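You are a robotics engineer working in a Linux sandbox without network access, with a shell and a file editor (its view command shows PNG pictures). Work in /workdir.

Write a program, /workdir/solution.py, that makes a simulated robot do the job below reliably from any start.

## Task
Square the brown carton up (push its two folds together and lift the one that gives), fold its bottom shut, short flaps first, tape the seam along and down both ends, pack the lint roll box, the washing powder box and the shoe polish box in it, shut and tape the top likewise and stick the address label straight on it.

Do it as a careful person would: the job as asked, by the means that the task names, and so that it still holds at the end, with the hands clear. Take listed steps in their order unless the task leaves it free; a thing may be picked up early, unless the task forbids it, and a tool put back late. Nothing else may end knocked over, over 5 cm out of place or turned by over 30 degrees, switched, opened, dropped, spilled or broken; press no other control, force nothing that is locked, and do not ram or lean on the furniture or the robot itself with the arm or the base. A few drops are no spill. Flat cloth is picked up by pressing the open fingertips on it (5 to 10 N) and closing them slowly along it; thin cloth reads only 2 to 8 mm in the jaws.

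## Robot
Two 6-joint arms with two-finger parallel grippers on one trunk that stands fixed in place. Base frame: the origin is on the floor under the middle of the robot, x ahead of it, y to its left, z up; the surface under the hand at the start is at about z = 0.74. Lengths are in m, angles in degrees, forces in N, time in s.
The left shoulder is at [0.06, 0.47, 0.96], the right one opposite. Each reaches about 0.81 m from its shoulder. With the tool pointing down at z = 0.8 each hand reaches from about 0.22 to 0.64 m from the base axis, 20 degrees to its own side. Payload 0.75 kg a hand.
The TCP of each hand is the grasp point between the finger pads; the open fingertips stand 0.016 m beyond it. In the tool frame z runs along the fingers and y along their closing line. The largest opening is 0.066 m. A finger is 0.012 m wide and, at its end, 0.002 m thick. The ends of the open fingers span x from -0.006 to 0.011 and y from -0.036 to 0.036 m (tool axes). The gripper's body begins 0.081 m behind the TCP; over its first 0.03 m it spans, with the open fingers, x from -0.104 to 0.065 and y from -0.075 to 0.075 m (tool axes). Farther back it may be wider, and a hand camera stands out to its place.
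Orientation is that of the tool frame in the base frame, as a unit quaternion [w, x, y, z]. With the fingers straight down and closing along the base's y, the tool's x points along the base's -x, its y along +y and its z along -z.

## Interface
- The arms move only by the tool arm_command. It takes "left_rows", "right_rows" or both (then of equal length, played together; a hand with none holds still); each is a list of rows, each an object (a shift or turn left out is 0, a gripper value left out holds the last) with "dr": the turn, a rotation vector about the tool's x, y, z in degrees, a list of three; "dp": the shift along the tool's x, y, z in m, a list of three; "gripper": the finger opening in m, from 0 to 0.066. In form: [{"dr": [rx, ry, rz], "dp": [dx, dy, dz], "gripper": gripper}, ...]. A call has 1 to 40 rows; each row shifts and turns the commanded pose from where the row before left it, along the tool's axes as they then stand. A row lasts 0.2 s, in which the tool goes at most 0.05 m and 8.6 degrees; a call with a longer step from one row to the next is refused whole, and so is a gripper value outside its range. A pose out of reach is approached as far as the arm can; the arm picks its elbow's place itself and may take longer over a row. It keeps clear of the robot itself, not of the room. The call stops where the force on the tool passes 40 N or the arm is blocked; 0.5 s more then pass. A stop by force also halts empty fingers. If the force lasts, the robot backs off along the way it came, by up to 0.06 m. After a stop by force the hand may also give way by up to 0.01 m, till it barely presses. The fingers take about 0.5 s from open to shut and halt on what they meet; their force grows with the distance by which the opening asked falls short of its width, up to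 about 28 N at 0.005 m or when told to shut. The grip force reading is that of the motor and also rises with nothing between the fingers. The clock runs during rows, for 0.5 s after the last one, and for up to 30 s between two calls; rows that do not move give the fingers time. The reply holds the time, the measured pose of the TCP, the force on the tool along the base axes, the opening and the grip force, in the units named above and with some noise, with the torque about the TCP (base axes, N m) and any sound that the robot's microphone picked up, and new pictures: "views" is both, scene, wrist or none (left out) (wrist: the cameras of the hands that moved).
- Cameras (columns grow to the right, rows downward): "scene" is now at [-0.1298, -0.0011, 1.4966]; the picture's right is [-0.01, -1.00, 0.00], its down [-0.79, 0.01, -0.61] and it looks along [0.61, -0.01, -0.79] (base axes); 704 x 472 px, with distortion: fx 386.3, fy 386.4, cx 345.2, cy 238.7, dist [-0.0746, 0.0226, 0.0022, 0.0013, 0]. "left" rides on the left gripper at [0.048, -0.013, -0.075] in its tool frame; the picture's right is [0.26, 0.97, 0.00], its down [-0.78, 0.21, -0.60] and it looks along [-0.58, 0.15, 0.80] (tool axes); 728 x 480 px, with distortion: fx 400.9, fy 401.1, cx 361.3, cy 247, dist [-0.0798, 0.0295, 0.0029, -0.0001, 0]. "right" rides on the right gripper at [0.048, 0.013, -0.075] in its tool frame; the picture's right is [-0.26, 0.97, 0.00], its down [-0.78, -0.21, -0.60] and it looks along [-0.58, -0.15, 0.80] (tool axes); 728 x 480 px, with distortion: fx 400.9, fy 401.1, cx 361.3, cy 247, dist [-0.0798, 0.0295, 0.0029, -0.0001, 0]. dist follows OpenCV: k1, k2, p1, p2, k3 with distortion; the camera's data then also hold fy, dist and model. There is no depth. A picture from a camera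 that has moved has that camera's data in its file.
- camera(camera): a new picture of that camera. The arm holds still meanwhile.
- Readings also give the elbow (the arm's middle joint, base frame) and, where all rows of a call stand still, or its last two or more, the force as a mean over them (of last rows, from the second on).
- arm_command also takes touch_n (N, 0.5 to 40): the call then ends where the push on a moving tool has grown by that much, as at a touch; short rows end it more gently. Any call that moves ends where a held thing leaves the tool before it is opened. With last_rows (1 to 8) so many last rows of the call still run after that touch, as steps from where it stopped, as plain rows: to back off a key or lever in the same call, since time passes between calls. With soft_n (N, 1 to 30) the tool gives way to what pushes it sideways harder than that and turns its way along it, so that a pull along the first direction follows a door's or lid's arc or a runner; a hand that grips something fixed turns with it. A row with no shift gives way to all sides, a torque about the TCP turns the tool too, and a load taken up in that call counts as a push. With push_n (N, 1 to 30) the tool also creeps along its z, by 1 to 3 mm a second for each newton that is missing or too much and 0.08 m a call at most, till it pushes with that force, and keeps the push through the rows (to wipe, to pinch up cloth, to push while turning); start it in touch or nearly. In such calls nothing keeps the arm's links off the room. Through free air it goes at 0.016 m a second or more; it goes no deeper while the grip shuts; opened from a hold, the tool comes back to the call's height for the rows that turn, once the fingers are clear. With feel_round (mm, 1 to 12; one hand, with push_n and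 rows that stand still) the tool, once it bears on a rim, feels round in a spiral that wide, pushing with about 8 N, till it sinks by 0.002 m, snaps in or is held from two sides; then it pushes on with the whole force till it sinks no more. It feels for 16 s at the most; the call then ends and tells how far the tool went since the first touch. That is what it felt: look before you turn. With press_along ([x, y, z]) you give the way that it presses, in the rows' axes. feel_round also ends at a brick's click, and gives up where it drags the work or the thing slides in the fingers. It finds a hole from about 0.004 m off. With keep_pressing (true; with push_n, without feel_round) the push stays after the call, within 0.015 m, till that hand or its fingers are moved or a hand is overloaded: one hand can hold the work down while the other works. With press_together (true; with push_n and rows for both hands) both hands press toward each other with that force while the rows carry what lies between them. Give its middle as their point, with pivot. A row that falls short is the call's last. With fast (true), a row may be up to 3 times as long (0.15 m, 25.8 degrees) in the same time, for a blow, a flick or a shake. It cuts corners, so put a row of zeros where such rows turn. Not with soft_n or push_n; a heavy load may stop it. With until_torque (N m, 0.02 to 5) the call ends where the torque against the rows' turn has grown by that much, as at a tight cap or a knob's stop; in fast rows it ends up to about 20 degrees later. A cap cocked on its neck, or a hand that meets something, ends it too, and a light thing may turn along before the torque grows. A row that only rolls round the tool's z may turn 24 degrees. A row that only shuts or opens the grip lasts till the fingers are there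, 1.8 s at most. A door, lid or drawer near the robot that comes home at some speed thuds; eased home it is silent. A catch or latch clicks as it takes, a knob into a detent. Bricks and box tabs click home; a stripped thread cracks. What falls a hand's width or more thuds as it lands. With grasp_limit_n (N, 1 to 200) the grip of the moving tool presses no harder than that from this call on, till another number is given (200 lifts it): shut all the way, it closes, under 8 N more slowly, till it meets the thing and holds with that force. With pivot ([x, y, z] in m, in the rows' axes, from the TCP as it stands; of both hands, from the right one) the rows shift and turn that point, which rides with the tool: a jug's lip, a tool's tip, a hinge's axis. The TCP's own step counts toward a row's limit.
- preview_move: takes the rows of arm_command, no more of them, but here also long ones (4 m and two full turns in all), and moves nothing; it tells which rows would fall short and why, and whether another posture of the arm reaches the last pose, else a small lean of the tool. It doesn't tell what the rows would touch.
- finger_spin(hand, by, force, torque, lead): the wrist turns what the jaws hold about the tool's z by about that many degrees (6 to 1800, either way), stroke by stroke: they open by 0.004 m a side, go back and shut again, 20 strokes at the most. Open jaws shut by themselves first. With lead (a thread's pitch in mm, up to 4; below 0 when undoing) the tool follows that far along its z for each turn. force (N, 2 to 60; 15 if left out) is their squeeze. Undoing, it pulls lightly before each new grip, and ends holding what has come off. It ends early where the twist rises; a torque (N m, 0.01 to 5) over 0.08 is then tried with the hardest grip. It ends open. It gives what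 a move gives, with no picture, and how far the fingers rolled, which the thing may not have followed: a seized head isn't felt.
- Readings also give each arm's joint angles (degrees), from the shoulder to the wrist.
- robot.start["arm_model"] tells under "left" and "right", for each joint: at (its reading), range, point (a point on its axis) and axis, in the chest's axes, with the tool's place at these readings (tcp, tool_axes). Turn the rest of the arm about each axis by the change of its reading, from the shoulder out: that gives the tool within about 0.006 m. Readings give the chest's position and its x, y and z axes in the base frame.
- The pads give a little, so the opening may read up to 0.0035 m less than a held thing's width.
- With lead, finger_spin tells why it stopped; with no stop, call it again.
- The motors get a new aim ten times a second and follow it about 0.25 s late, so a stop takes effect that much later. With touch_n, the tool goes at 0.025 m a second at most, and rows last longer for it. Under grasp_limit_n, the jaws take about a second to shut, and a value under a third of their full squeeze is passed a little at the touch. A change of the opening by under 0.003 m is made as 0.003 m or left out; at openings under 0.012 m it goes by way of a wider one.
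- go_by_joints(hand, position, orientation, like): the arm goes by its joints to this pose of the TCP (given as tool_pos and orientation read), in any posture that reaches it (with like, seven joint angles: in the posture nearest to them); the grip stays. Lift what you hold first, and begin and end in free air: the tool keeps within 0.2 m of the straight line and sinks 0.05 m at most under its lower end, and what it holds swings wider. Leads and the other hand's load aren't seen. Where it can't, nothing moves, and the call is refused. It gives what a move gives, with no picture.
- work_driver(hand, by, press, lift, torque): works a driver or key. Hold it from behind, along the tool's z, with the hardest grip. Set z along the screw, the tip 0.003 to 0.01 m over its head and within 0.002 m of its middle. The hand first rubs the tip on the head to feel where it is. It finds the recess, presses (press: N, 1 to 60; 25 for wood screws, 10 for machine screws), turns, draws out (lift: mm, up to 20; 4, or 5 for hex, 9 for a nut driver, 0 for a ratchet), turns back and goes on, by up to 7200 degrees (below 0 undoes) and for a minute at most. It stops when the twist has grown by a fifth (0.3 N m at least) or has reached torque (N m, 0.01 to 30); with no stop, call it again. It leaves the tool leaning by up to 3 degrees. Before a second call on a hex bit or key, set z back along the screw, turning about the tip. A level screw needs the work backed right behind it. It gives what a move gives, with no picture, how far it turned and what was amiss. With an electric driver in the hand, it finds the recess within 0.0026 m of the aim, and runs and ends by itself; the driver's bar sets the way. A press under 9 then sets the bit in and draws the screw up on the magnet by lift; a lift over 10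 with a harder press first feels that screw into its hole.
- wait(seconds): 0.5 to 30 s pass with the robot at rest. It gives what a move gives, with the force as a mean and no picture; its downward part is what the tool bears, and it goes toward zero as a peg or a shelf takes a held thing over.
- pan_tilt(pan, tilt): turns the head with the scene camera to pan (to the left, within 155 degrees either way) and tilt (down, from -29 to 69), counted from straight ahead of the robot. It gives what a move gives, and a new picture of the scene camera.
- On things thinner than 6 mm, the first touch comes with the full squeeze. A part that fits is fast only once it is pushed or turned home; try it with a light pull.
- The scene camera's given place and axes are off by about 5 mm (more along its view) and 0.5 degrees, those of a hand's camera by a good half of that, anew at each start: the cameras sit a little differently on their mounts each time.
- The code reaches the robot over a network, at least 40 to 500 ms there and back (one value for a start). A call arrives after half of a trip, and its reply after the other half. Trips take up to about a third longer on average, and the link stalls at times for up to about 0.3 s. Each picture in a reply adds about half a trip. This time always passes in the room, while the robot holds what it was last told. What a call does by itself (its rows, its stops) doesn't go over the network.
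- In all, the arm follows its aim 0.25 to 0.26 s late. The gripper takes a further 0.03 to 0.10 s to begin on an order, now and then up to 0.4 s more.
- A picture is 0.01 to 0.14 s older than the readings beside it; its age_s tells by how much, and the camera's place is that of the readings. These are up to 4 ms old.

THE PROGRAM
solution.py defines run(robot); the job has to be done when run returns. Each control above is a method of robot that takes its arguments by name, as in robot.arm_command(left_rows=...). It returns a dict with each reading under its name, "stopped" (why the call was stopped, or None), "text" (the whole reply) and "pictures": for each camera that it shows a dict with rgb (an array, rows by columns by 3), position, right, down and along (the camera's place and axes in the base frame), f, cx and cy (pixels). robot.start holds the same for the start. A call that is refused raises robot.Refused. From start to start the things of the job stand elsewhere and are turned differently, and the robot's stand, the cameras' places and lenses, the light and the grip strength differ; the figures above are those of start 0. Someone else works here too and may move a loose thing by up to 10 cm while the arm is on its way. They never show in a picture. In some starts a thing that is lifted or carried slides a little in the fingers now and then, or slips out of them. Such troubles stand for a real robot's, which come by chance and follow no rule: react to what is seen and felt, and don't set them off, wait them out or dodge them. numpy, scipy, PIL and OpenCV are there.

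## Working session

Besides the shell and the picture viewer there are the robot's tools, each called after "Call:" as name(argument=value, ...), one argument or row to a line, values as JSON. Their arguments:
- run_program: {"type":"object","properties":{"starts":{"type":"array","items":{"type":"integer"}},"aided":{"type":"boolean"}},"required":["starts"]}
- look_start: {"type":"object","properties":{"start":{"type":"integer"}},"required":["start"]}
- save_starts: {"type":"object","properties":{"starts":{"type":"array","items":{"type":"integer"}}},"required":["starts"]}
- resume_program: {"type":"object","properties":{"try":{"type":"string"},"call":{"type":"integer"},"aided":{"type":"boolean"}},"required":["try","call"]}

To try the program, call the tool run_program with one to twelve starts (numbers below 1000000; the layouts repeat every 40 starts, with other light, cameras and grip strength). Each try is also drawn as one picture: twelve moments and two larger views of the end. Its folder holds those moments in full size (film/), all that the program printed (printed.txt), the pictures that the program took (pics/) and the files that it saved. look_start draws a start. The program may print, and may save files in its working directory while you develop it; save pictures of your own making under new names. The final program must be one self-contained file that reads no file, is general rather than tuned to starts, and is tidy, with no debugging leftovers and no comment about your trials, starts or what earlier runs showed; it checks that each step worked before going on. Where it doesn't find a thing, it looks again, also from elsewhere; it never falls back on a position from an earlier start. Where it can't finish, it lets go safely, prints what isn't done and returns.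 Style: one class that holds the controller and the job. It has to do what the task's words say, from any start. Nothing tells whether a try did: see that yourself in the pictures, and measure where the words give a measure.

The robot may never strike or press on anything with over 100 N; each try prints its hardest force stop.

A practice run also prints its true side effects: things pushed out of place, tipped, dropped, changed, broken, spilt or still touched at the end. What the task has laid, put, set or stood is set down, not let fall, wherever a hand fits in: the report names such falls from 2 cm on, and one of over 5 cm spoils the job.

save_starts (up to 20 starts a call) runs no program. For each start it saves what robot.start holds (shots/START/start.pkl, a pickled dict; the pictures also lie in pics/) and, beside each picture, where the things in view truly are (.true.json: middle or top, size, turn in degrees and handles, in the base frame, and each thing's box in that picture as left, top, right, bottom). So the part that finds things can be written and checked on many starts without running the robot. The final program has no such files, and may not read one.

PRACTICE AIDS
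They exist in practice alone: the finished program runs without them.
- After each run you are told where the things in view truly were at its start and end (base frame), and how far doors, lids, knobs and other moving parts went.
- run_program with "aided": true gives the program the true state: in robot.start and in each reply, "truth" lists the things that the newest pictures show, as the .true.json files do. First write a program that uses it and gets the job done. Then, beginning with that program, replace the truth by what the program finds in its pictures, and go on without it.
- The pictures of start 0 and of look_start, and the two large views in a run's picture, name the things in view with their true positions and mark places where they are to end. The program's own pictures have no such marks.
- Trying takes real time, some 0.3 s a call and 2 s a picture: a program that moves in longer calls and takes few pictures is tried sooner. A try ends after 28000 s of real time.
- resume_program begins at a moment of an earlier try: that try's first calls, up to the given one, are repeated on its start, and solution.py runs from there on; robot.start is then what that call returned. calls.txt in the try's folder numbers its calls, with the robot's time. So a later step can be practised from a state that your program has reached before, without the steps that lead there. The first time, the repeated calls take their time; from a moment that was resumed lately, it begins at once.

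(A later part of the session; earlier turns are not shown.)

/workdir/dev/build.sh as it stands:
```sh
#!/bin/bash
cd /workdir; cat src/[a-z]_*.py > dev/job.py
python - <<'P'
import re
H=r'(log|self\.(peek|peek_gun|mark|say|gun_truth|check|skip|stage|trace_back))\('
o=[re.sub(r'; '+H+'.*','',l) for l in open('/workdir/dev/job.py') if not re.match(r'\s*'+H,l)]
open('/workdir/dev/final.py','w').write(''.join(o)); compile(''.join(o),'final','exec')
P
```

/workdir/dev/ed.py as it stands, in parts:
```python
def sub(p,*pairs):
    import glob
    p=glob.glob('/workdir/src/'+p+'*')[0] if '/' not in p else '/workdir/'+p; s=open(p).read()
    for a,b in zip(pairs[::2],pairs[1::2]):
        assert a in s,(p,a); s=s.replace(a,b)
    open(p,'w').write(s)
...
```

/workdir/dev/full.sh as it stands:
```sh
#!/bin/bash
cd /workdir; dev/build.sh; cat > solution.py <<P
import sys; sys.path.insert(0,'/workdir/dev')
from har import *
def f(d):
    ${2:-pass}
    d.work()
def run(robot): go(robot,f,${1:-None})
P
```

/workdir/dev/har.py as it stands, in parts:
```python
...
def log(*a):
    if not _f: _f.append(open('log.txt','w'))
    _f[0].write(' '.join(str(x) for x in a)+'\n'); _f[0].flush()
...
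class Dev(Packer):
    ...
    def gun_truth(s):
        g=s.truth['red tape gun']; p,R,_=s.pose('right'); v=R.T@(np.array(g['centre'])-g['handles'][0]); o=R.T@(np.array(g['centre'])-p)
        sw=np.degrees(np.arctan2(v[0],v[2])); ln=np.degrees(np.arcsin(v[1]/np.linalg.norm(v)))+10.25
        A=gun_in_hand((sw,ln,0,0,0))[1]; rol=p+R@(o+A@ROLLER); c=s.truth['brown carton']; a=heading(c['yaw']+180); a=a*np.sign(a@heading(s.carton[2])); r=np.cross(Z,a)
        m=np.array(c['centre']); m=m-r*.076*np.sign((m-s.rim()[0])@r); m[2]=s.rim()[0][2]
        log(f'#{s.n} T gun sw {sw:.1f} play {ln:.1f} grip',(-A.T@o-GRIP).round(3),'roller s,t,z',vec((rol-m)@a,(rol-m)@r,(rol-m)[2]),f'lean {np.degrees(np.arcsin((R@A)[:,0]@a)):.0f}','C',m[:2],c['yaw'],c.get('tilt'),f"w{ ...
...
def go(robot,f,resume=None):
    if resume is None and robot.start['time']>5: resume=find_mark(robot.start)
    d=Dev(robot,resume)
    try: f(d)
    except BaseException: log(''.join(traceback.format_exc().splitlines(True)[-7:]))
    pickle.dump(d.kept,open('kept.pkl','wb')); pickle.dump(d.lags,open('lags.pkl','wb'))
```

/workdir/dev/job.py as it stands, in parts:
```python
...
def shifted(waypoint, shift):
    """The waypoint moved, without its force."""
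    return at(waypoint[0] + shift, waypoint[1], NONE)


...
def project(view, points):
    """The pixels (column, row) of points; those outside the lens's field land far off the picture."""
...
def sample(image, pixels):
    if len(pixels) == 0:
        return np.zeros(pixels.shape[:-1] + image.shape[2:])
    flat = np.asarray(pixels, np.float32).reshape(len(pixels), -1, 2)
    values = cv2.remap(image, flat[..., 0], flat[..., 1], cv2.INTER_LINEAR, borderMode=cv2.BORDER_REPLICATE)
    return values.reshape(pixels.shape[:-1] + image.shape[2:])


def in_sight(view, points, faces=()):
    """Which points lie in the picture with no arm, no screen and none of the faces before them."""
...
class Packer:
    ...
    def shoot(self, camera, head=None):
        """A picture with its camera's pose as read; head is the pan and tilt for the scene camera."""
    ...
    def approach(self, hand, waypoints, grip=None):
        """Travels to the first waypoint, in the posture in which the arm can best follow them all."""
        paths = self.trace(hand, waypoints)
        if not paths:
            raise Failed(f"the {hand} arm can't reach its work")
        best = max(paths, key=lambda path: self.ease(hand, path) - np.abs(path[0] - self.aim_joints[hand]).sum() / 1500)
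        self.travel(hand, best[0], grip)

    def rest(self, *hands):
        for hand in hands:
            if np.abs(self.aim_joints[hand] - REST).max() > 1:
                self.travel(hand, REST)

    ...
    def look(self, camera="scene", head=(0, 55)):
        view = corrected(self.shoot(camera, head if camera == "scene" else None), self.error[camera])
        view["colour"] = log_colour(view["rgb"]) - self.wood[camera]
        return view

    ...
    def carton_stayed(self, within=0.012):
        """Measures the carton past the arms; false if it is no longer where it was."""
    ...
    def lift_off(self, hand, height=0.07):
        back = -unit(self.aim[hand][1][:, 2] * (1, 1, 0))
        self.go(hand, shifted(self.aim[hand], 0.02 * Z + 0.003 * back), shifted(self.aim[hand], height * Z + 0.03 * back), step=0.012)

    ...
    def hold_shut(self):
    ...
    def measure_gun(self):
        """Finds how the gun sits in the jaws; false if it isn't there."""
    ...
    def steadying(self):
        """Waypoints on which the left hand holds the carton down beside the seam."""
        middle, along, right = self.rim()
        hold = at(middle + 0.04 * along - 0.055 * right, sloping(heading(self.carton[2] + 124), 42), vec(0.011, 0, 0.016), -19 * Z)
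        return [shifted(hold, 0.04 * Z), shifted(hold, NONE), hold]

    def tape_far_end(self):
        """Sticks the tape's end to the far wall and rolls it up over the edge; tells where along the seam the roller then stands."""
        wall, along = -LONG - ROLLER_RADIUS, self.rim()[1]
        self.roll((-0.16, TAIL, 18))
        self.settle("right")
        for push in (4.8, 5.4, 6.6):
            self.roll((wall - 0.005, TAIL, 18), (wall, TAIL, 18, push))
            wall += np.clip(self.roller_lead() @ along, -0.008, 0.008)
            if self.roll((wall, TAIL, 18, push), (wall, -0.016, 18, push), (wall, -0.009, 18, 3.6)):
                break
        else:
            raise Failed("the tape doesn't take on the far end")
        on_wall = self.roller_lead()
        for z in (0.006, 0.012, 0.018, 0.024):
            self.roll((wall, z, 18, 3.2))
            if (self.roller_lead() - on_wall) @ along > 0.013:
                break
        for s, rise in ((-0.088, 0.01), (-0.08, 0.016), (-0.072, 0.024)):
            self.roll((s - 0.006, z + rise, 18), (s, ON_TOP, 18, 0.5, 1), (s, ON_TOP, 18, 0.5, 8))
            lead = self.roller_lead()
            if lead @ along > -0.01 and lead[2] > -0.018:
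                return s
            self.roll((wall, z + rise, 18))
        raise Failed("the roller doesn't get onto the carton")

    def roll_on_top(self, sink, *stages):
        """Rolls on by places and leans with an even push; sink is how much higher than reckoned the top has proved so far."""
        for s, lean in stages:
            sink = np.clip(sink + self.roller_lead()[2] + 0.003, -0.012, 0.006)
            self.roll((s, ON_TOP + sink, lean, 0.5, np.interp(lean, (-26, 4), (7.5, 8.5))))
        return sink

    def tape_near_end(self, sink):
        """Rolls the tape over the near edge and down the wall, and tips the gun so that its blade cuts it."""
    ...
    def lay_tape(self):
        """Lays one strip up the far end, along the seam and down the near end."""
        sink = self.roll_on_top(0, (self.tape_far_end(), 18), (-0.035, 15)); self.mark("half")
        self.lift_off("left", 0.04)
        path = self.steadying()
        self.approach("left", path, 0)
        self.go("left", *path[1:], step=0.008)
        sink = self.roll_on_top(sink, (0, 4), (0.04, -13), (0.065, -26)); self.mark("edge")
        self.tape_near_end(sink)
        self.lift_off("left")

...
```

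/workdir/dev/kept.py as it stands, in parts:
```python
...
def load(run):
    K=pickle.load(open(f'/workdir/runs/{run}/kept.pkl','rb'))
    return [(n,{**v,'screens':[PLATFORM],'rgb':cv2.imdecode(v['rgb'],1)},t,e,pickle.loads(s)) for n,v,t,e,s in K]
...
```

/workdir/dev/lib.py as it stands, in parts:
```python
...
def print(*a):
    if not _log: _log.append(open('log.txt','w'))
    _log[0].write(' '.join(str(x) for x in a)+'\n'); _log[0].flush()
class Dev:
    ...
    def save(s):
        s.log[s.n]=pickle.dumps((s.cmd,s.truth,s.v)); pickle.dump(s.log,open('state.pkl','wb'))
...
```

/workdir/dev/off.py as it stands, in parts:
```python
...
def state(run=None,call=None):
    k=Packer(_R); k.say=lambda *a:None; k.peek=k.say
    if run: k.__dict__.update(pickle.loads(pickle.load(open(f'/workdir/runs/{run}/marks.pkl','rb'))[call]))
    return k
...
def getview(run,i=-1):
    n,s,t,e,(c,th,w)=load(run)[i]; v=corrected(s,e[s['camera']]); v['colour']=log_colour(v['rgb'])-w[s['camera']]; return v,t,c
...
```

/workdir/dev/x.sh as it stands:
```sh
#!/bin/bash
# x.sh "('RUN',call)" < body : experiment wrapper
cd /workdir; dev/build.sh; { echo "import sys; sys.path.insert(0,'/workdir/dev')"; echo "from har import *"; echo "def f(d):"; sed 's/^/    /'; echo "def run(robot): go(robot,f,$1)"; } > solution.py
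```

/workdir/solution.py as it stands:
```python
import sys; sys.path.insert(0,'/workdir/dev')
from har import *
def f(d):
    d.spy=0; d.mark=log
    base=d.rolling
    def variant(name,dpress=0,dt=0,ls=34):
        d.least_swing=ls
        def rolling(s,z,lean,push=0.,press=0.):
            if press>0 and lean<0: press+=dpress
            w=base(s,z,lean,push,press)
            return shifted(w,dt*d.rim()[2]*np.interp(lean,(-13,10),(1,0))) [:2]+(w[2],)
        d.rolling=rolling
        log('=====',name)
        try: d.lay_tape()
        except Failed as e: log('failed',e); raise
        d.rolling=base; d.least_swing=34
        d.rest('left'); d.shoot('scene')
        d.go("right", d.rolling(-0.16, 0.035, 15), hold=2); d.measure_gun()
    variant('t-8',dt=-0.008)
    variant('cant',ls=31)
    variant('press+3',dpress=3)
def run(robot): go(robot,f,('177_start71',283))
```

```bash
cd /workdir; sed -n '/def hold_shut/,/^$/p' src/*.py; dev/x.sh "('177_start71',283)" <<'E'
d.spy=0; d.mark=log
base=d.rolling
def variant(name,f):
    def rolling(s,z,lean,push=0.,press=0.):
        w=base(s,z,lean,push,press)
        return shifted(w,f(s)*d.rim()[2]) [:2]+(w[2],)
    d.rolling=rolling
    log('=====',name)
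    s=d.tape_far_end()
    sink=d.roll_on_top(0,(s,18),(-0.035,15))
    d.lift_off("left", 0.04)
    path = d.steadying()
    d.approach("left", path, 0)
    d.go("left", *path[1:], step=0.008)
    d.spy=1
    sink=d.roll_on_top(sink,(-0.02,10),(0,4),(0.02,-4),(0.04,-13),(0.065,-26))
    d.spy=0
    d.tape_near_end(sink); d.lift_off('left')
    d.rolling=base
    d.rest('left'); d.shoot('scene',(0,52)); d.carton_stayed(0.03)
    d.hold_shut()
    d.go("right", d.rolling(-0.16, 0.035, 15), hold=2); d.measure_gun()
variant('plus',lambda s:np.interp(s,(-0.06,0.04),(0,0.015)))
variant('const',lambda s:np.interp(s,(-0.03,0.06),(0.016,0.006)))
E
```

```text
    def hold_shut(self):
        self.approach("left", self.straddling(), OPEN)
        self.carton_stayed(0.03)
        path = self.straddling()
        self.go("left", path[0])
        self.settle("left")
        self.press("left", path[1:]); self.peek()
        self.set_grip("left", 0.045); self.peek()
        self.carton[4:] = 90
        self.enclose()
```

Call:
resume_program(
  try="177_start71",
  call=283,
  aided=true,
)

```text
start 71: the program ran to its end; ended at 667 s after 57 calls; force stops 0; side effects: post carton back bottom is still touched; post carton front bottom is still touched; post gun is still touched; picture: runs/181_start71/film.png
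truly, at the start (base frame, m): brown carton middle [0.311, -0.043, 0.742], turned -63.0 degrees; lint roll box middle [0.362, 0.263, 0.763], turned -115.0 degrees; brown carton inside top [0.271, -0.063, 0.818], turned -63.0 degrees; washing powder box middle [0.587, 0.008, 0.76], turned 146.0 degrees; shoe polish box middle [0.594, -0.18, 0.758], turned 145.0 degrees; address label middle [0.526, 0.194, 0.815], turned -63.0 degrees; brown carton left top flap middle [0.371, 0.027, 0.748], turned to 0.0 degrees (shut 90.0, open 0.0); brown carton left wall middle [0.295, -0.011, 0.748], turned to 2.0 degrees (shut 90.0, open 0.0); brown carton front top flap middle [0.39, -0.003, 0.742], turned to 0.0 degrees (shut 90.0, open 0.0); brown carton front bottom flap middle [0.231, -0.082, 0.742], turned to 0.0 degrees (shut 90.0, open 0.0); brown carton left bottom flap middle [0.219, -0.049, 0.748], turned to 0.0 degrees (shut 90.0, open 0.0); brown carton back bottom flap middle [0.298, -0.217, 0.751], turned to 0.0 degrees (shut 90.0, open 0.0); brown carton back wall middle [0.378, -0.177, 0.751], turned to 178.0 degrees (shut 90.0, open 0.0); label feeder middle [0.549, 0.206, 0.777], turned -63.0 degrees; brown carton back top flap middle [0.457, -0.137, 0.751], turned to 0.0 degrees (shut 90.0, open 0.0); red tape gun middle [0.497, -0.319, 0.769], turned 2.0 degrees
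truly, at the end (base frame, m): brown carton middle [0.334, -0.136, 0.866], turned -40.0 degrees; lint roll box middle [0.362, 0.263, 0.763], turned -115.0 degrees; brown carton inside top [0.384, -0.078, 0.911], turned -40.0 degrees; washing powder box middle [0.587, 0.008, 0.76], turned 146.0 degrees; address label middle [0.526, 0.194, 0.815], turned -63.0 degrees; brown carton left bottom flap middle [0.329, -0.033, 0.913], turned to 90.0 degrees (shut 90.0, open 0.0); brown carton front bottom flap middle [0.359, -0.107, 0.917], turned to 90.3 degrees (shut 90.0, open 0.0); brown carton left wall middle [0.301, -0.007, 0.866], turned to 87.7 degrees (shut 90.0, open 0.0); brown carton back bottom flap middle [0.413, -0.052, 0.917], turned to 90.3 degrees (shut 90.0, open 0.0); red tape gun middle [0.527, -0.233, 1.023], turned 169.0 degrees; brown carton back wall middle [0.438, -0.023, 0.866], turned to 92.3 degrees (shut 90.0, open 0.0); brown carton left top flap middle [0.301, -0.007, 0.781], turned to -0.0 degrees (shut 90.0, open 0.0); brown carton front top flap middle [0.334, -0.137, 0.778], turned to -0.6 degrees (shut 90.0, open 0.0); brown carton right wall middle [0.472, -0.152, 0.866], turned to 87.7 degrees (shut 90.0, open 0.0); label feeder middle [0.549, 0.206, 0.777], turned -63.0 degrees; leaflet middle [0.777, -0.026, 0.873], turned -89.0 degrees
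truly, parts that move: brown carton left top flap turns from 90 (shut) to 0 (open) degrees: 0 at the start, 0 to 0 on the way, -0 at the end; brown carton left wall turns from 90 (shut) to 0 (open) degrees: 2 at the start, 2 to 87.8 on the way, 87.7 at the end; brown carton front top flap turns from 90 (shut) to 0 (open) degrees: 0 at the start, -0.8 to 3.9 on the way, -0.6 at the end; brown carton front bottom flap turns from 90 (shut) to 0 (open) degrees: 0 at the start, 0 to 90.3 on the way, 90.3 at the end; brown carton left bottom flap turns from 90 (shut) to 0 (open) degrees: 0 at the start, 0 to 90 on the way, 90 at the end; brown carton back bottom flap turns from 90 (shut) to 0 (open) degrees: 0 at the start, 0 to 90.3 on the way, 90.3 at the end; brown carton back wall turns from 90 (shut) to 0 (open) degrees: 178 at the start, 92.3 to 178 on the way, 92.3 at the end; brown carton back top flap turns from 90 (shut) to 0 (open) degrees: 0 at the start, 0 to 0 on the way, 0 at the end
```

```bash
cd /workdir; cut -c1-150 runs/181_start71/log.txt | grep -v "^lead" | sed -E 's/ C \[.*\] / /; s/ q\[.*\]//; s/grip \[[^]]*\]//; s/ r \[[^]]*\]//'; ls runs/181_start71/pics/*.png | xargs -n1 basename | paste -s
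```

```text
===== plus
#286 e[ 0  2 -1] F[-4 -5 -6] w0.024 heard: rip
#287 e[ 3 -3 -5] F[-5 -3 -6] w0.024 heard: rip
#288 e[  9 -15  -2] F[-10  -2  -9] w0.022 heard: rip
#289 e[-1 -1  9] F[11  3  6] w0.022 heard: rip
#291 e[-1  3  3] F[7 2 7] w0.022 heard: rip, rip
#298 e[-1  1  4] F[7 3 7] w0.022 heard: rip
#299 T gun sw 33.7 play 3.0  roller s,t,z [-0.008  0.011  0.01 ] lean 15 -40.0 90 w0.0224 N23 F-3.2,7.1 e
#301 T gun sw 33.8 play 3.3  roller s,t,z [0.011 0.016 0.011] lean 9 -40.0 90 w0.0224 N23 F-1.5,8.9 e [-2
#303 T gun sw 34.1 play 3.7  roller s,t,z [0.033 0.02  0.011] lean 1 -40.0 90 w0.0224 N23 F-0.8,8.2 e [-1
#305 T gun sw 35.4 play 0.4  roller s,t,z [0.041 0.027 0.01 ] lean -12 -40.0 90 w0.0217 N23 F-1.7,3.3 e [
#307 T gun sw 35.2 play -0.3  roller s,t,z [0.062 0.028 0.011] lean -26 -40.0 90 w0.0218 N23 F-4.1,-0.3 e
#308 e[-2  0  2] F[0 0 0] w0.022 heard: snap
stayed [  0.383  -0.087 140.472  -4.004  90.     90.     90.     90.   ] 0.33745661958527706
#321 T KB=90 KT=-2 carton:[0.333, -0.141, 0.866] y-40 t90 fB=90 lB=90 lw=88 rB=97
stayed [  0.384  -0.087 140.335  -4.03   90.     90.     90.     90.   ] 0.33256658589872945
#325 T KB=90 KT=-2 carton:[0.333, -0.141, 0.866] y-40 t90 fB=90 lB=90 lw=88 rB=97
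press [ 0.154  2.432 -5.626]
gun [36.879 -0.42  -0.855 -0.02  -0.008] 0.4729832184549885
#333 T gun sw 36.7 play 0.8  roller s,t,z [-0.157  0.017  0.037] lean 17 -40.0 90 w0.0218 N22 F4.7,-8.1 e
===== const
    variant('const',lambda s:np.interp(s,(-0.03,0.06),(0.016,0.006)))
    ~~~~~~~^^^^^^^^^^^^^^^^^^^^^^^^^^^^^^^^^^^^^^^^^^^^^^^^^^^^^^^^^^
  File "solution.py", line 12, in variant
    s=d.tape_far_end()
  File "/workdir/dev/job.py", line 1884, in tape_far_end
    raise Failed("the tape doesn't take on the far end")
job.Failed: the tape doesn't take on the far end

327_left.png	344_scene.png	346_scene.png	348_scene.png	350_scene.png	352_scene.png	366_scene.png	367_scene.png	371_scene.png	378_scene.png	379_left.png
```

```bash
cd /workdir; cat > tmp/v.py <<'E'
from PIL import Image
ims=[Image.open(f'runs/181_start71/pics/{n}_scene.png').crop((260,20,560,330)).resize((510,527),Image.LANCZOS) for n in (346,350,352)]
W=Image.new('RGB',(1530,527))
for i,m in enumerate(ims): W.paste(m,(510*i,0))
W.save('tmp/m.png')
E
python tmp/v.py; sed -n '/^def fit(/,/^def best_fit/p' src/b_see.py; sed -n '/^def gun_shape/,/^$/p' src/c_things.py; sed -n 1,25p src/c_things.py
```

```text
def fit(views, model, guess, spread, colour, scales=(1, 0.5, 0.2, 0.08)):
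    """The parameters at which a model (faces and edges) lies best on the edges in the pictures, and how well it does (0 to 1)."""
    guess, spread, random = np.array(guess, float), np.array(spread, float), np.random.default_rng(0)
    best, maps, quality = guess, [likeness(view, colour) for view in views], 0.0
    counts = np.ceil(np.linalg.norm(np.diff(model(guess)[1], axis=1)[:, 0], axis=1) / 0.008).astype(int)
    edge = np.repeat(np.arange(len(counts)), counts)
    share = np.concatenate([(np.arange(n) + 0.5) / n for n in counts])[:, None]

    def points(edges):
        return edges[edge, 0] * (1 - share) + edges[edge, 1] * share

    for scale in scales:
        faces, edges = model(best)
        here, moved = points(edges), [points(model(best + 0.01 * s)[1]) for s in np.diag(spread)]
        profiles, slopes, offsets = [], [], np.arange(-40, 40.1, 0.5)
        for view, like in zip(views, maps):
            pixels = project(view, here)
            tangent = project(view, here + 0.01 * (edges[edge, 1] - edges[edge, 0])) - pixels
            tangent /= np.linalg.norm(tangent, axis=1, keepdims=True) + 1e-9
            seen = in_sight(view, here, faces)
            if not seen.any():
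                continue
            pixels, tangent = pixels[seen], tangent[seen]
            normal = tangent[:, ::-1] * (1, -1)
            line = pixels[:, None] + offsets[:, None] * normal[:, None]
            shade = sum(sample(view["colour"], line + k * tangent[:, None]) for k in (-1.2, 0, 1.2)) * vec(0.6, 0.6, 0.33)
            jump = np.linalg.norm(np.roll(shade, -2, 1) - np.roll(shade, 2, 1), axis=2)
            mask, has = outline(view, faces), sample(like, line)
            side = sample(mask, pixels + 3 * normal) - sample(mask, pixels - 3 * normal)
            border = sum(np.roll(has, -k, 1) - np.roll(has, k, 1) for k in (1, 2, 4, 6)) / 4
            profiles.append(0.6 * jump / (jump + 0.15) + 0.6 * side[:, None] * border)
            slopes.append(np.stack([((project(view, m[seen]) - pixels) * normal).sum(1) * 100 for m in moved], 1))
        if not profiles:
            return best, 0.0
        profiles, slopes = np.concatenate(profiles).astype(np.float32), np.concatenate(slopes)
        profiles -= np.median(profiles[:, 50:-50], axis=1, keepdims=True)
        profiles[:, :8] = profiles[:, -8:] = 0
        blur = np.clip(0.25 * scale * np.median(np.linalg.norm(slopes, axis=1)), 0.4, 4)
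        smooth = cv2.GaussianBlur(profiles, (0, 1), 2 * blur)

        def scores(changes):
            where = np.clip(80 + 2 * changes @ slopes.T, 0, 159.9)
            low, rows = where.astype(int), np.arange(len(slopes))
            value = smooth[rows, low] + (smooth[rows, low + 1] - smooth[rows, low]) * (where - low)
            return value.mean(1) - 0.001 * (((best - guess) / spread + changes)**2).sum(1)

        change = np.zeros(len(guess))
        for reach in (1, 0.5):
            tries = np.r_[[change], change + random.uniform(-1, 1, (700, len(guess))) * scale * reach]
            change = tries[scores(tries).argmax()]
        for reach, axis in itertools.product((1, 0.3, 0.1), np.eye(len(guess))):
            tries = change + np.linspace(-1, 1, 21)[:, None] * axis * scale * reach
            change = tries[scores(tries).argmax()]
        best, quality = best + change * spread, scores(change[None])[0] * min(1, len(slopes) / (0.25 * len(edge)))
    return best, quality


def from_above(view, colour, z):
    """A grid over the table at height z, 4 mm fine, and how much it has a colour: -0.5 to 0.5, or 0 where hidden."""
    grid = np.stack(np.meshgrid(np.arange(0.08, 0.8, 0.004), np.arange(-0.68, 0.48, 0.004), [z], indexing="ij"), -1)[:, :, 0]
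    seen = in_sight(view, grid.reshape(-1, 3)).reshape(grid.shape[:2])
    return grid, (sample(cv2.blur(likeness(view, colour), (2, 2)), project(view, grid)) - 0.5) * seen


def candidates(view, colour, z, size, yaws, count=2, rim=0.02):
    """The places and headings at which a rectangle of a colour stands out best from what lies round it."""
    grid, like = from_above(view, colour, z)
    reach = int((np.hypot(*size[:2]) / 2 + rim) / 0.004) + 2
    cells = np.moveaxis(np.mgrid[-reach:reach + 1, -reach:reach + 1], 0, -1) * 0.004
    scores = []
    for yaw in yaws:
        out = (np.abs(cells @ turn(Z, yaw)[:2, :2]) - np.array(size[:2]) / 2).max(-1)
        inside, ring = out < 0, (out > 0.002) & (out < rim)
        scores.append(cv2.filter2D(like, -1, inside / inside.sum() - 0.7 * ring / ring.sum(), borderType=cv2.BORDER_CONSTANT))
    scores, found = np.array(scores), []
    while len(found) < count and scores.max() > 0.3:
        k, i, j = np.unravel_index(scores.argmax(), scores.shape)
        found.append(vec(*grid[i, j, :2], yaws[k]))
        scores[:, np.linalg.norm(grid - grid[i, j], axis=-1) < 0.7 * size[1]] = 0
    return found


def fit_card(view, model, guesses, spread, search=False):
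    """Fits a model of the carton; a search goes on round the guesses where they fit badly."""
    def tried(start):
        place, quality = fit([view], model, start, spread, "card")
        mask = outline(view, model(place)[0])
        ring = cv2.dilate(mask, np.ones((21, 21))) - cv2.dilate(mask, np.ones((5, 5)))
        left_over = (likeness(view, "card") * ring).sum() / max(ring.sum(), 1)
        return place, quality * coverage(view, model(place)[0], "card") * min(1, 1.08 - left_over)

    fits = [tried(guess) for guess in guesses]
    if search and best_fit(fits, 0.22) is None:
        shifts = itertools.product(np.linspace(-0.12, 0.12, 9), np.linspace(-0.12, 0.12, 9), range(-45, 46, 15))
        starts = [np.r_[guess[:3] + shift, guess[3:]] for shift in shifts for guess in guesses]
        fits += map(tried, sorted(starts, key=lambda start: -coverage(view, model(start)[0], "card"))[:25 * len(guesses)])
    return max(fits, key=lambda found: found[1])


def best_fit(fits, least):
def gun_shape(origin, axes):
    top, bottom = disc(ROLL + 0.0235 * Z, np.eye(3), 0.053), disc(ROLL - 0.0235 * Z, np.eye(3), 0.053)
    handle = cuboid(HANDLE, np.eye(3), (0.063, 0.0105, 0.013))
    tape = [np.array([a - 0.0235 * Z, b - 0.0235 * Z, b + 0.0235 * Z, a + 0.0235 * Z])
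            for a, b in ((vec(0.076, 0.04, 0.001), vec(0.124, -0.059, 0.001)),
                         (vec(0.124, -0.059, 0.001), ROLLER + vec(0.008, -0.012, 0)))]
    faces = [top, bottom] + handle + tape + [np.array([top[i - 1], top[i], bottom[i], bottom[i - 1]]) for i in range(16)]
    edges = np.r_[rims([top, bottom, disc(ROLL + 0.0235 * Z, np.eye(3), 0.037)] + handle),
                  [face[pair] for face in tape for pair in ([0, 1], [2, 3])]]
    return [origin + face @ axes.T for face in faces], origin + edges @ axes.T



# The things: sizes in m. The gun's axes are x toward its nose, y to the side that trails, z toward its hub.
GOODS = {"lint roll box": ("green", vec(0.105, 0.047, 0.047)), "washing powder box": ("blue", vec(0.085, 0.052, 0.04)),
         "shoe polish box": ("red", vec(0.08, 0.045, 0.036))}
LONG, SHORT, WALL, FLAP, FLOOR = 0.1135, 0.0785, 0.051, 0.075, 0.007
NEAR, FAR, RIGHT, LEFT = range(4)
SQUEEZE, LEANS, PACKING_LEANS = 6, (10, 25, -10, 33, 40, -25, 48, 55, -40), (10, 20)
# A fingertip holds on card only end on, or else slanting across its closing line: the tool's pitch and spin for that.
DRAGGING = (85, 0), (85, 90), (85, -90), (80, 0), (48, 90), (48, -90), (53, 90), (53, -90), (40, 90), (40, -90)
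# Close to the shoulder, an upright finger digs in as it drags; one that points back doesn't.
TRAILING = (130, 90), (127, -90)
# Places along the open carton, and the tilts with which a hand gets there past the short flaps.
TILTS = (-0.085, -0.02, 0.02, 0.085), (-27, 0, 0, 27)
FLAT, FOLD_SHIFT = vec(0.372, 0.25), 0.073
LABEL, LABEL_HEIGHT = vec(0.114, 0.076), 0.075
ROLL, ROLLER, HANDLE = vec(0.0325, 0.01, 0.001), vec(0.141, -0.051, 0.001), vec(-0.091, -0.017, 0.002)
GRIP, ROLLER_RADIUS, ON_TOP, TAIL = vec(-0.066, -0.018, -0.003), 0.0125, 0.0115, -0.052
NOSE, SLIP = 0.15, (-0.012, -0.004)
LIES = {0: (0, 0.029), 180: (0, 0.029), 90: (7, 0.046), -90: (21, 0.051)}
SEAM = ((-0.16, 0.035, 15), (-0.16, TAIL, 18), (-0.126, 0.015, 18), (0, ON_TOP, 4), (0.11, ON_TOP, -45), (0.145, -0.006, -50), (0.145, -0.018, -63))
GUN_SPHERES = np.r_[[(*(ROLL + 0.03 * heading(a)), 0.027) for a in range(0, 360, 45)],
                    rod(ROLLER - 0.018 * Z, ROLLER + 0.018 * Z, 0.014, 3), rod((-0.15, -0.017, 0), (0.11, -0.03, 0), 0.016, 8)]
SHAPES = {"gun": (((0.13, 0.024, 0.044), HANDLE), ((0.106, 0.06, 0.06), ROLL), ((0.06, 0.106, 0.06), ROLL),
                  ((0.085, 0.085, 0.06), ROLL), ((0.08, 0.06, 0.056), (0.115, -0.035))),
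```

View /workdir/tmp/m.png

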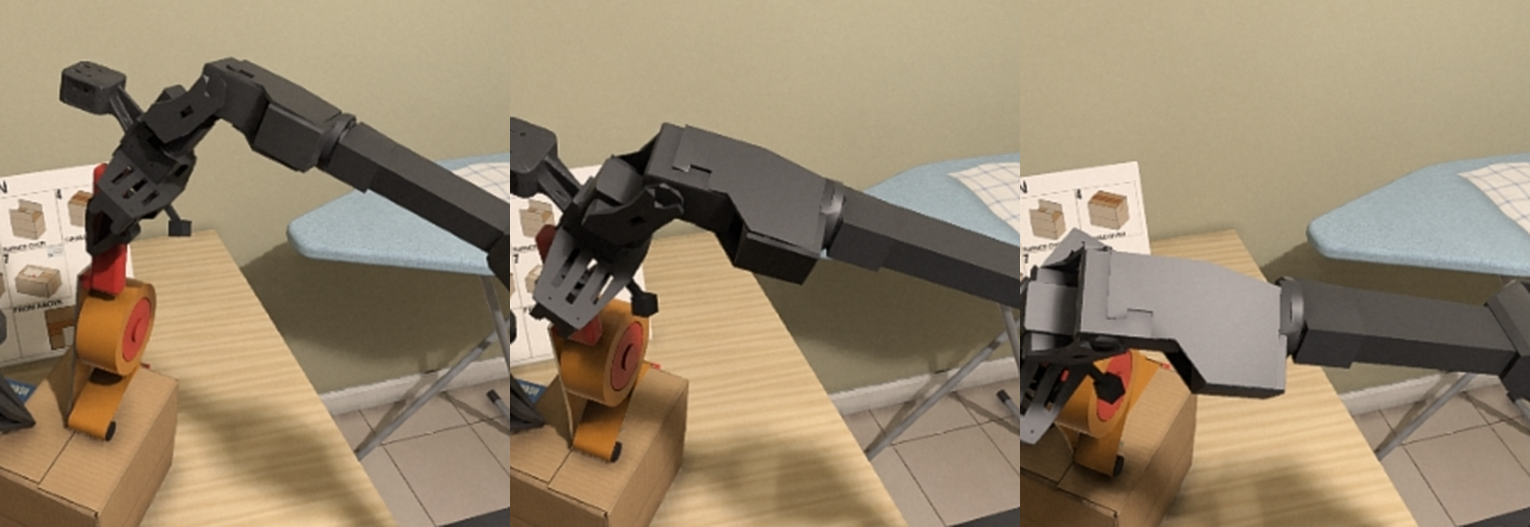

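```bash
cd /workdir; sed -n '/^def corrected/,/^def fit(/p' src/b_see.py | sed -n '1,200p' | awk '/^def (corrected|sample|in_sight|project|likeness|developed|colours?)/,/^$/'; sed -n '/    def look(/,/^$/p' src/e_look.py; cat dev/off.py
```

```text
    def look(self, camera="scene", head=(0, 55)):
        view = corrected(self.shoot(camera, head if camera == "scene" else None), self.error[camera])
        view["colour"] = log_colour(view["rgb"]) - self.wood[camera]
        return view

from kept import *
job.log=print
class _R: start=pickle.load(open('/workdir/shots/0/start.pkl','rb'))
def state(run=None,call=None):
    k=Packer(_R); k.say=lambda *a:None; k.peek=k.say
    if run: k.__dict__.update(pickle.loads(pickle.load(open(f'/workdir/runs/{run}/marks.pkl','rb'))[call]))
    return k
def why(h,W):
    for q in inverse(h,W[0]):
        o=[]
        for w in W:
            q=nearest(h,w,q,.008)
            if q is None: o.append('far'); break
            o.append(' '.join(f'{x:.0f}' for x in q)+('!' if margin(q)<2 else ''))
        print(' | '.join(o))
def best(k,h,W,**o):
    P=k.trace(h,W)
    if not P: return None
    p=max(P,key=lambda p:k.ease(h,p)); return round(float(k.ease(h,p)),2),round(float(k.room(h,p,**o).min()*1000))
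def getview(run,i=-1):
    n,s,t,e,(c,th,w)=load(run)[i]; v=corrected(s,e[s['camera']]); v['colour']=log_colour(v['rgb'])-w[s['camera']]; return v,t,c
def facegap(k,h,w,opening,flaps=None,skip=10):
    c=k.carton.copy()
    if flaps is not None: c[4:]=flaps
    S=placed(np.r_[hand_spheres(opening),k.held[h]][skip:],w); g=[]
    for f in carton_model(k.height,k.lower)(c)[0]:
        u,v=f[1]-f[0],f[2]-f[1]; g.append(gap_to(S,(f.mean(0),np.c_[unit(u),unit(v),unit(np.cross(u,v))],vec(np.linalg.norm(u)/2,np.linalg.norm(v)/2,.001))))
    return round(min(g)*1000)
def brief(s,h): return f"{h[0]} {s.point(h)} e{((s.aim[h][0]-s.pose(h)[0])*1000).round().astype(int)} F{np.round(s.reading[h+'_force']).astype(int)} M{np.round(s.reading[h+'_moment'],1)} w{s.width(h):.3f} q{s.joints(h).round().astype(int)} dq{(s.aim_joints[h]-s.joints(h)).round(1)}"
```

```bash
cd /workdir; awk '/^def (log_colour|sample|in_sight|project|likeness)\(/,/^$/' src/*.py; cd dev; cat > f1.py <<'E'
from off import *
def roller_seen(self,view,s):
    middle, along, right = self.rim()
    cells = np.arange(-0.034, 0.0341, 0.001)
    grid = middle + ON_TOP * Z + (s + cells)[:, None, None] * along + (0.026 + cells)[:, None] * right
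    shade = sample(view["colour"], project(view, grid))[..., 2]
    spot = (cv2.GaussianBlur(shade, (0, 0), 8) - cv2.GaussianBlur(shade, (0, 0), 3))[10:-10, 10:-10]
    i, j = np.unravel_index(spot.argmax(), spot.shape)
    return cells[i+10]+s,cells[j+10],spot.max(),in_sight(view,grid[i+10,j+10][None])[0], shade
ims=[]
for run,mk,S in (('178_start71',283,{294:-.088,296:-.088,298:-.035,306:0,308:.04,310:.065,312:.1}),('181_start71',283,{299:-.02,301:0,303:.02,305:.04,307:.065})):
    k=state('177_start71',mk); K=load(run)
    for i,x in enumerate(K):
        if x[0] in S:
            v,t,c=getview(run,i); r=roller_seen(k,v,S[x[0]]); print(run,x[0],np.round(r[:4],3)); ims.append(cv2.resize(np.clip(r[4]*70+200,0,255).astype(np.uint8),None,fx=3,fy=3))
cv2.imwrite('../tmp/m.png',np.r_[np.concatenate(ims[:6],1),np.concatenate(ims[6:],1)])
E
python f1.py
```

```text
def project(view, points):
    """The pixels (column, row) of points; those outside the lens's field land far off the picture."""
    local = (np.asarray(points) - view["place"]) @ view["axes"]
    depth = np.maximum(local[..., 2], 1e-3)
    x, y = np.clip(local[..., 0] / depth, -2, 2), np.clip(local[..., 1] / depth, -2, 2)
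    k1, k2, p1, p2, k3 = view["dist"]
    r2 = x * x + y * y
    gain = 1 + r2 * (k1 + r2 * (k2 + r2 * k3))
    return np.stack([view["f"] * (x * gain + 2 * p1 * x * y + p2 * (r2 + 2 * x * x)) + view["cx"],
                     view["fy"] * (y * gain + p1 * (r2 + 2 * y * y) + 2 * p2 * x * y) + view["cy"]], -1)

def log_colour(rgb):
    """Log ratios of red to green and green to blue, and the log brightness."""
    level = np.log(cv2.GaussianBlur(rgb.astype(np.float32), (0, 0), 0.6) + 6)
    return np.stack([level[..., 0] - level[..., 1], level[..., 1] - level[..., 2], level.mean(-1)], -1)

def sample(image, pixels):
    if len(pixels) == 0:
        return np.zeros(pixels.shape[:-1] + image.shape[2:])
    flat = np.asarray(pixels, np.float32).reshape(len(pixels), -1, 2)
    values = cv2.remap(image, flat[..., 0], flat[..., 1], cv2.INTER_LINEAR, borderMode=cv2.BORDER_REPLICATE)
    return values.reshape(pixels.shape[:-1] + image.shape[2:])

def in_sight(view, points, faces=()):
    """Which points lie in the picture with no arm, no screen and none of the faces before them."""
    pixels, rays = project(view, points), points - view["place"]
    seen = (pixels > 3).all(1) & (pixels < np.array(view["rgb"].shape[1::-1]) - 4).all(1)
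    length = np.linalg.norm(rays, axis=1)
    rays = rays / length[:, None]
    spheres = np.concatenate(view["arms"])
    spheres = spheres[np.linalg.norm(spheres[:, :3] - view["place"], axis=1) > spheres[:, 3] + 0.012]
    centres = spheres[:, :3] - view["place"]
    along = rays @ centres.T
    seen &= ~(((centres**2).sum(1) - along**2 < spheres[:, 3]**2) & (along > 0) & (along < length[:, None])).any(1)
    for face in [*view["screens"], *faces]:
        normal = np.cross(face[1] - face[0], face[2] - face[1])
        reach = ((face[0] - view["place"]) @ normal) / (rays @ normal + 1e-15)
        hits = view["place"] + rays * reach[:, None]
        inward = np.cross(normal, np.roll(face, -1, 0) - face)
        seen &= ~((hits @ inward.T > (inward * face).sum(1)).all(1) & (reach > 0) & (reach < length - 0.004))
    return seen

def likeness(view, colour):
    """How much each pixel has a colour, from 0 to 1."""
    a, b, light = np.moveaxis(view["colour"], -1, 0)
    ramps = {"card": lambda: ((a + 0.045 * light - 0.022) / 0.035, (0.3 - a + b) / 0.1),
             "green": lambda: ((-a - 0.14) / 0.12, (b + 0.2) / 0.1),
             "blue": lambda: ((-a - b - 0.5) / 0.15, (-b - 0.25) / 0.1),
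             "red": lambda: ((a - 0.2) / 0.15, (a - b - 0.25) / 0.15),
             "gun": lambda: ((a - 0.17) / 0.1, (a + b - 0.3) / 0.15),
             "white": lambda: ((-a - b - 0.12) / 0.1, (light + 0.6) / 0.25, (a + 0.3) / 0.1, (b + 0.42) / 0.1),
             "dark": lambda: ((-light - 0.5) / 0.25, (-a - b - 0.15) / 0.12)}[colour]()
    return np.clip(np.min(ramps, 0), 0, 1).astype(np.float32)

178_start71 294 [-0.075  0.008  0.447  1.   ]
178_start71 296 [-0.072  0.007  0.458  1.   ]
178_start71 298 [-0.017  0.009  0.521  1.   ]
178_start71 306 [0.021 0.007 0.5   1.   ]
178_start71 308 [0.047 0.01  0.503 1.   ]
178_start71 310 [0.057 0.009 0.523 1.   ]
178_start71 312 [0.086 0.009 0.457 1.   ]
181_start71 299 [-0.01   0.011  0.469  1.   ]
181_start71 301 [0.017 0.016 0.481 1.   ]
181_start71 303 [0.028 0.019 0.476 1.   ]
181_start71 305 [0.035 0.023 0.453 1.   ]
181_start71 307 [0.054 0.022 0.505 1.   ]
```

View /workdir/tmp/m.png

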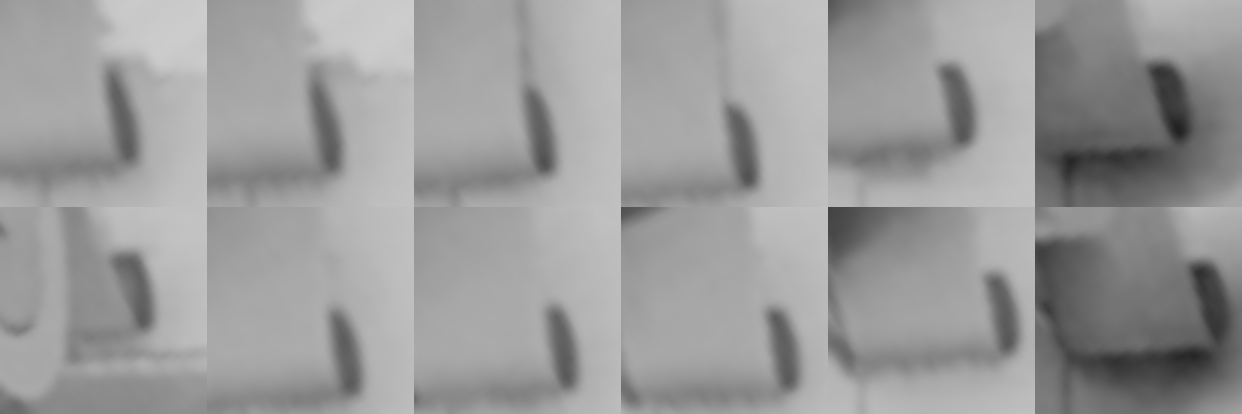

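```bash
cd /workdir/dev; cat ed.py; python - <<'E'
from ed import *
sub('i_','''    def roll_on_top(self, sink''','''    def steer(self, s):
        """Looks where the roller's black end stands beside the seam, and corrects the gun's place in the jaws by that."""
        view, (middle, along, right), cells = self.look(), self.rim(), np.linspace(-0.034, 0.034, 69)
        grid = middle + ON_TOP * Z + (s + cells)[:, None, None] * along + (ROLLER_END + cells)[:, None] * right
        shade = sample(view["colour"], project(view, grid))[..., 2]
        spot = (cv2.GaussianBlur(shade, (0, 0), 8) - cv2.GaussianBlur(shade, (0, 0), 3))[10:-10, 16:-16]
        i, j = np.add(np.unravel_index(spot.argmax(), spot.shape), (10, 16))
        log("steer", s, cells[i].round(3), cells[j].round(3), spot.max().round(2), in_sight(view, grid[i, j][None])[0]); self.gun_truth()
        if spot.max() > 0.3 and in_sight(view, grid[i, j][None])[0]:
            self.gun[4] -= np.clip(0.8 * cells[j], -0.006, 0.006)

    def roll_on_top(self, sink''',
'''np.interp(lean, (-26, 4), (7.5, 8.5))))
''','''np.interp(lean, (-26, 4), (7.5, 8.5))))
            self.steer(s)
''',
'''        self.go("left", *path[1:], step=0.008)
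        sink =''','''        self.go("left", *path[1:], step=0.008)
        self.carton_stayed(0.008)
        sink =''',
'''        for push in (4.8, 5.4, 6.6):
''','''        for push, aside in ((4.8, 0), (5.4, 0.005), (6.6, -0.01)):
            self.gun[4] += aside
''')
sub('c_','GRIP, ROLLER_RADIUS, ON_TOP, TAIL = vec(-0.066, -0.018, -0.003), 0.0125, 0.0115, -0.052','GRIP, ROLLER_RADIUS, ROLLER_END, ON_TOP, TAIL = vec(-0.066, -0.018, -0.003), 0.0125, 0.028, 0.0115, -0.052')
E
cd ..; dev/full.sh None "d.spy=0"
```

```text
def sub(p,*pairs):
    import glob
    p=glob.glob('/workdir/src/'+p+'*')[0] if '/' not in p else '/workdir/'+p; s=open(p).read()
    for a,b in zip(pairs[::2],pairs[1::2]):
        assert a in s,(p,a); s=s.replace(a,b)
    open(p,'w').write(s)
def method(name,text):
    """replace a def (top level or method) by text"""
    import glob,re
    for p in glob.glob('/workdir/src/*.py'):
        s=open(p).read(); m=re.search(r'^( *)def '+name+r'\(',s,re.M)
        if not m or len(m.group(1))>4: continue
        e=re.search(r'\n\n+(?= {0,%d}\S)'%len(m.group(1)),s[m.start():]); end=m.start()+e.start()+1 if e else len(s)
        open(p,'w').write(s[:m.start()]+text.strip('\n')+'\n'+s[end:] if text else s[:m.start()].rstrip('\n')+'\n'+s[end:]); return
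    raise KeyError(name)
```

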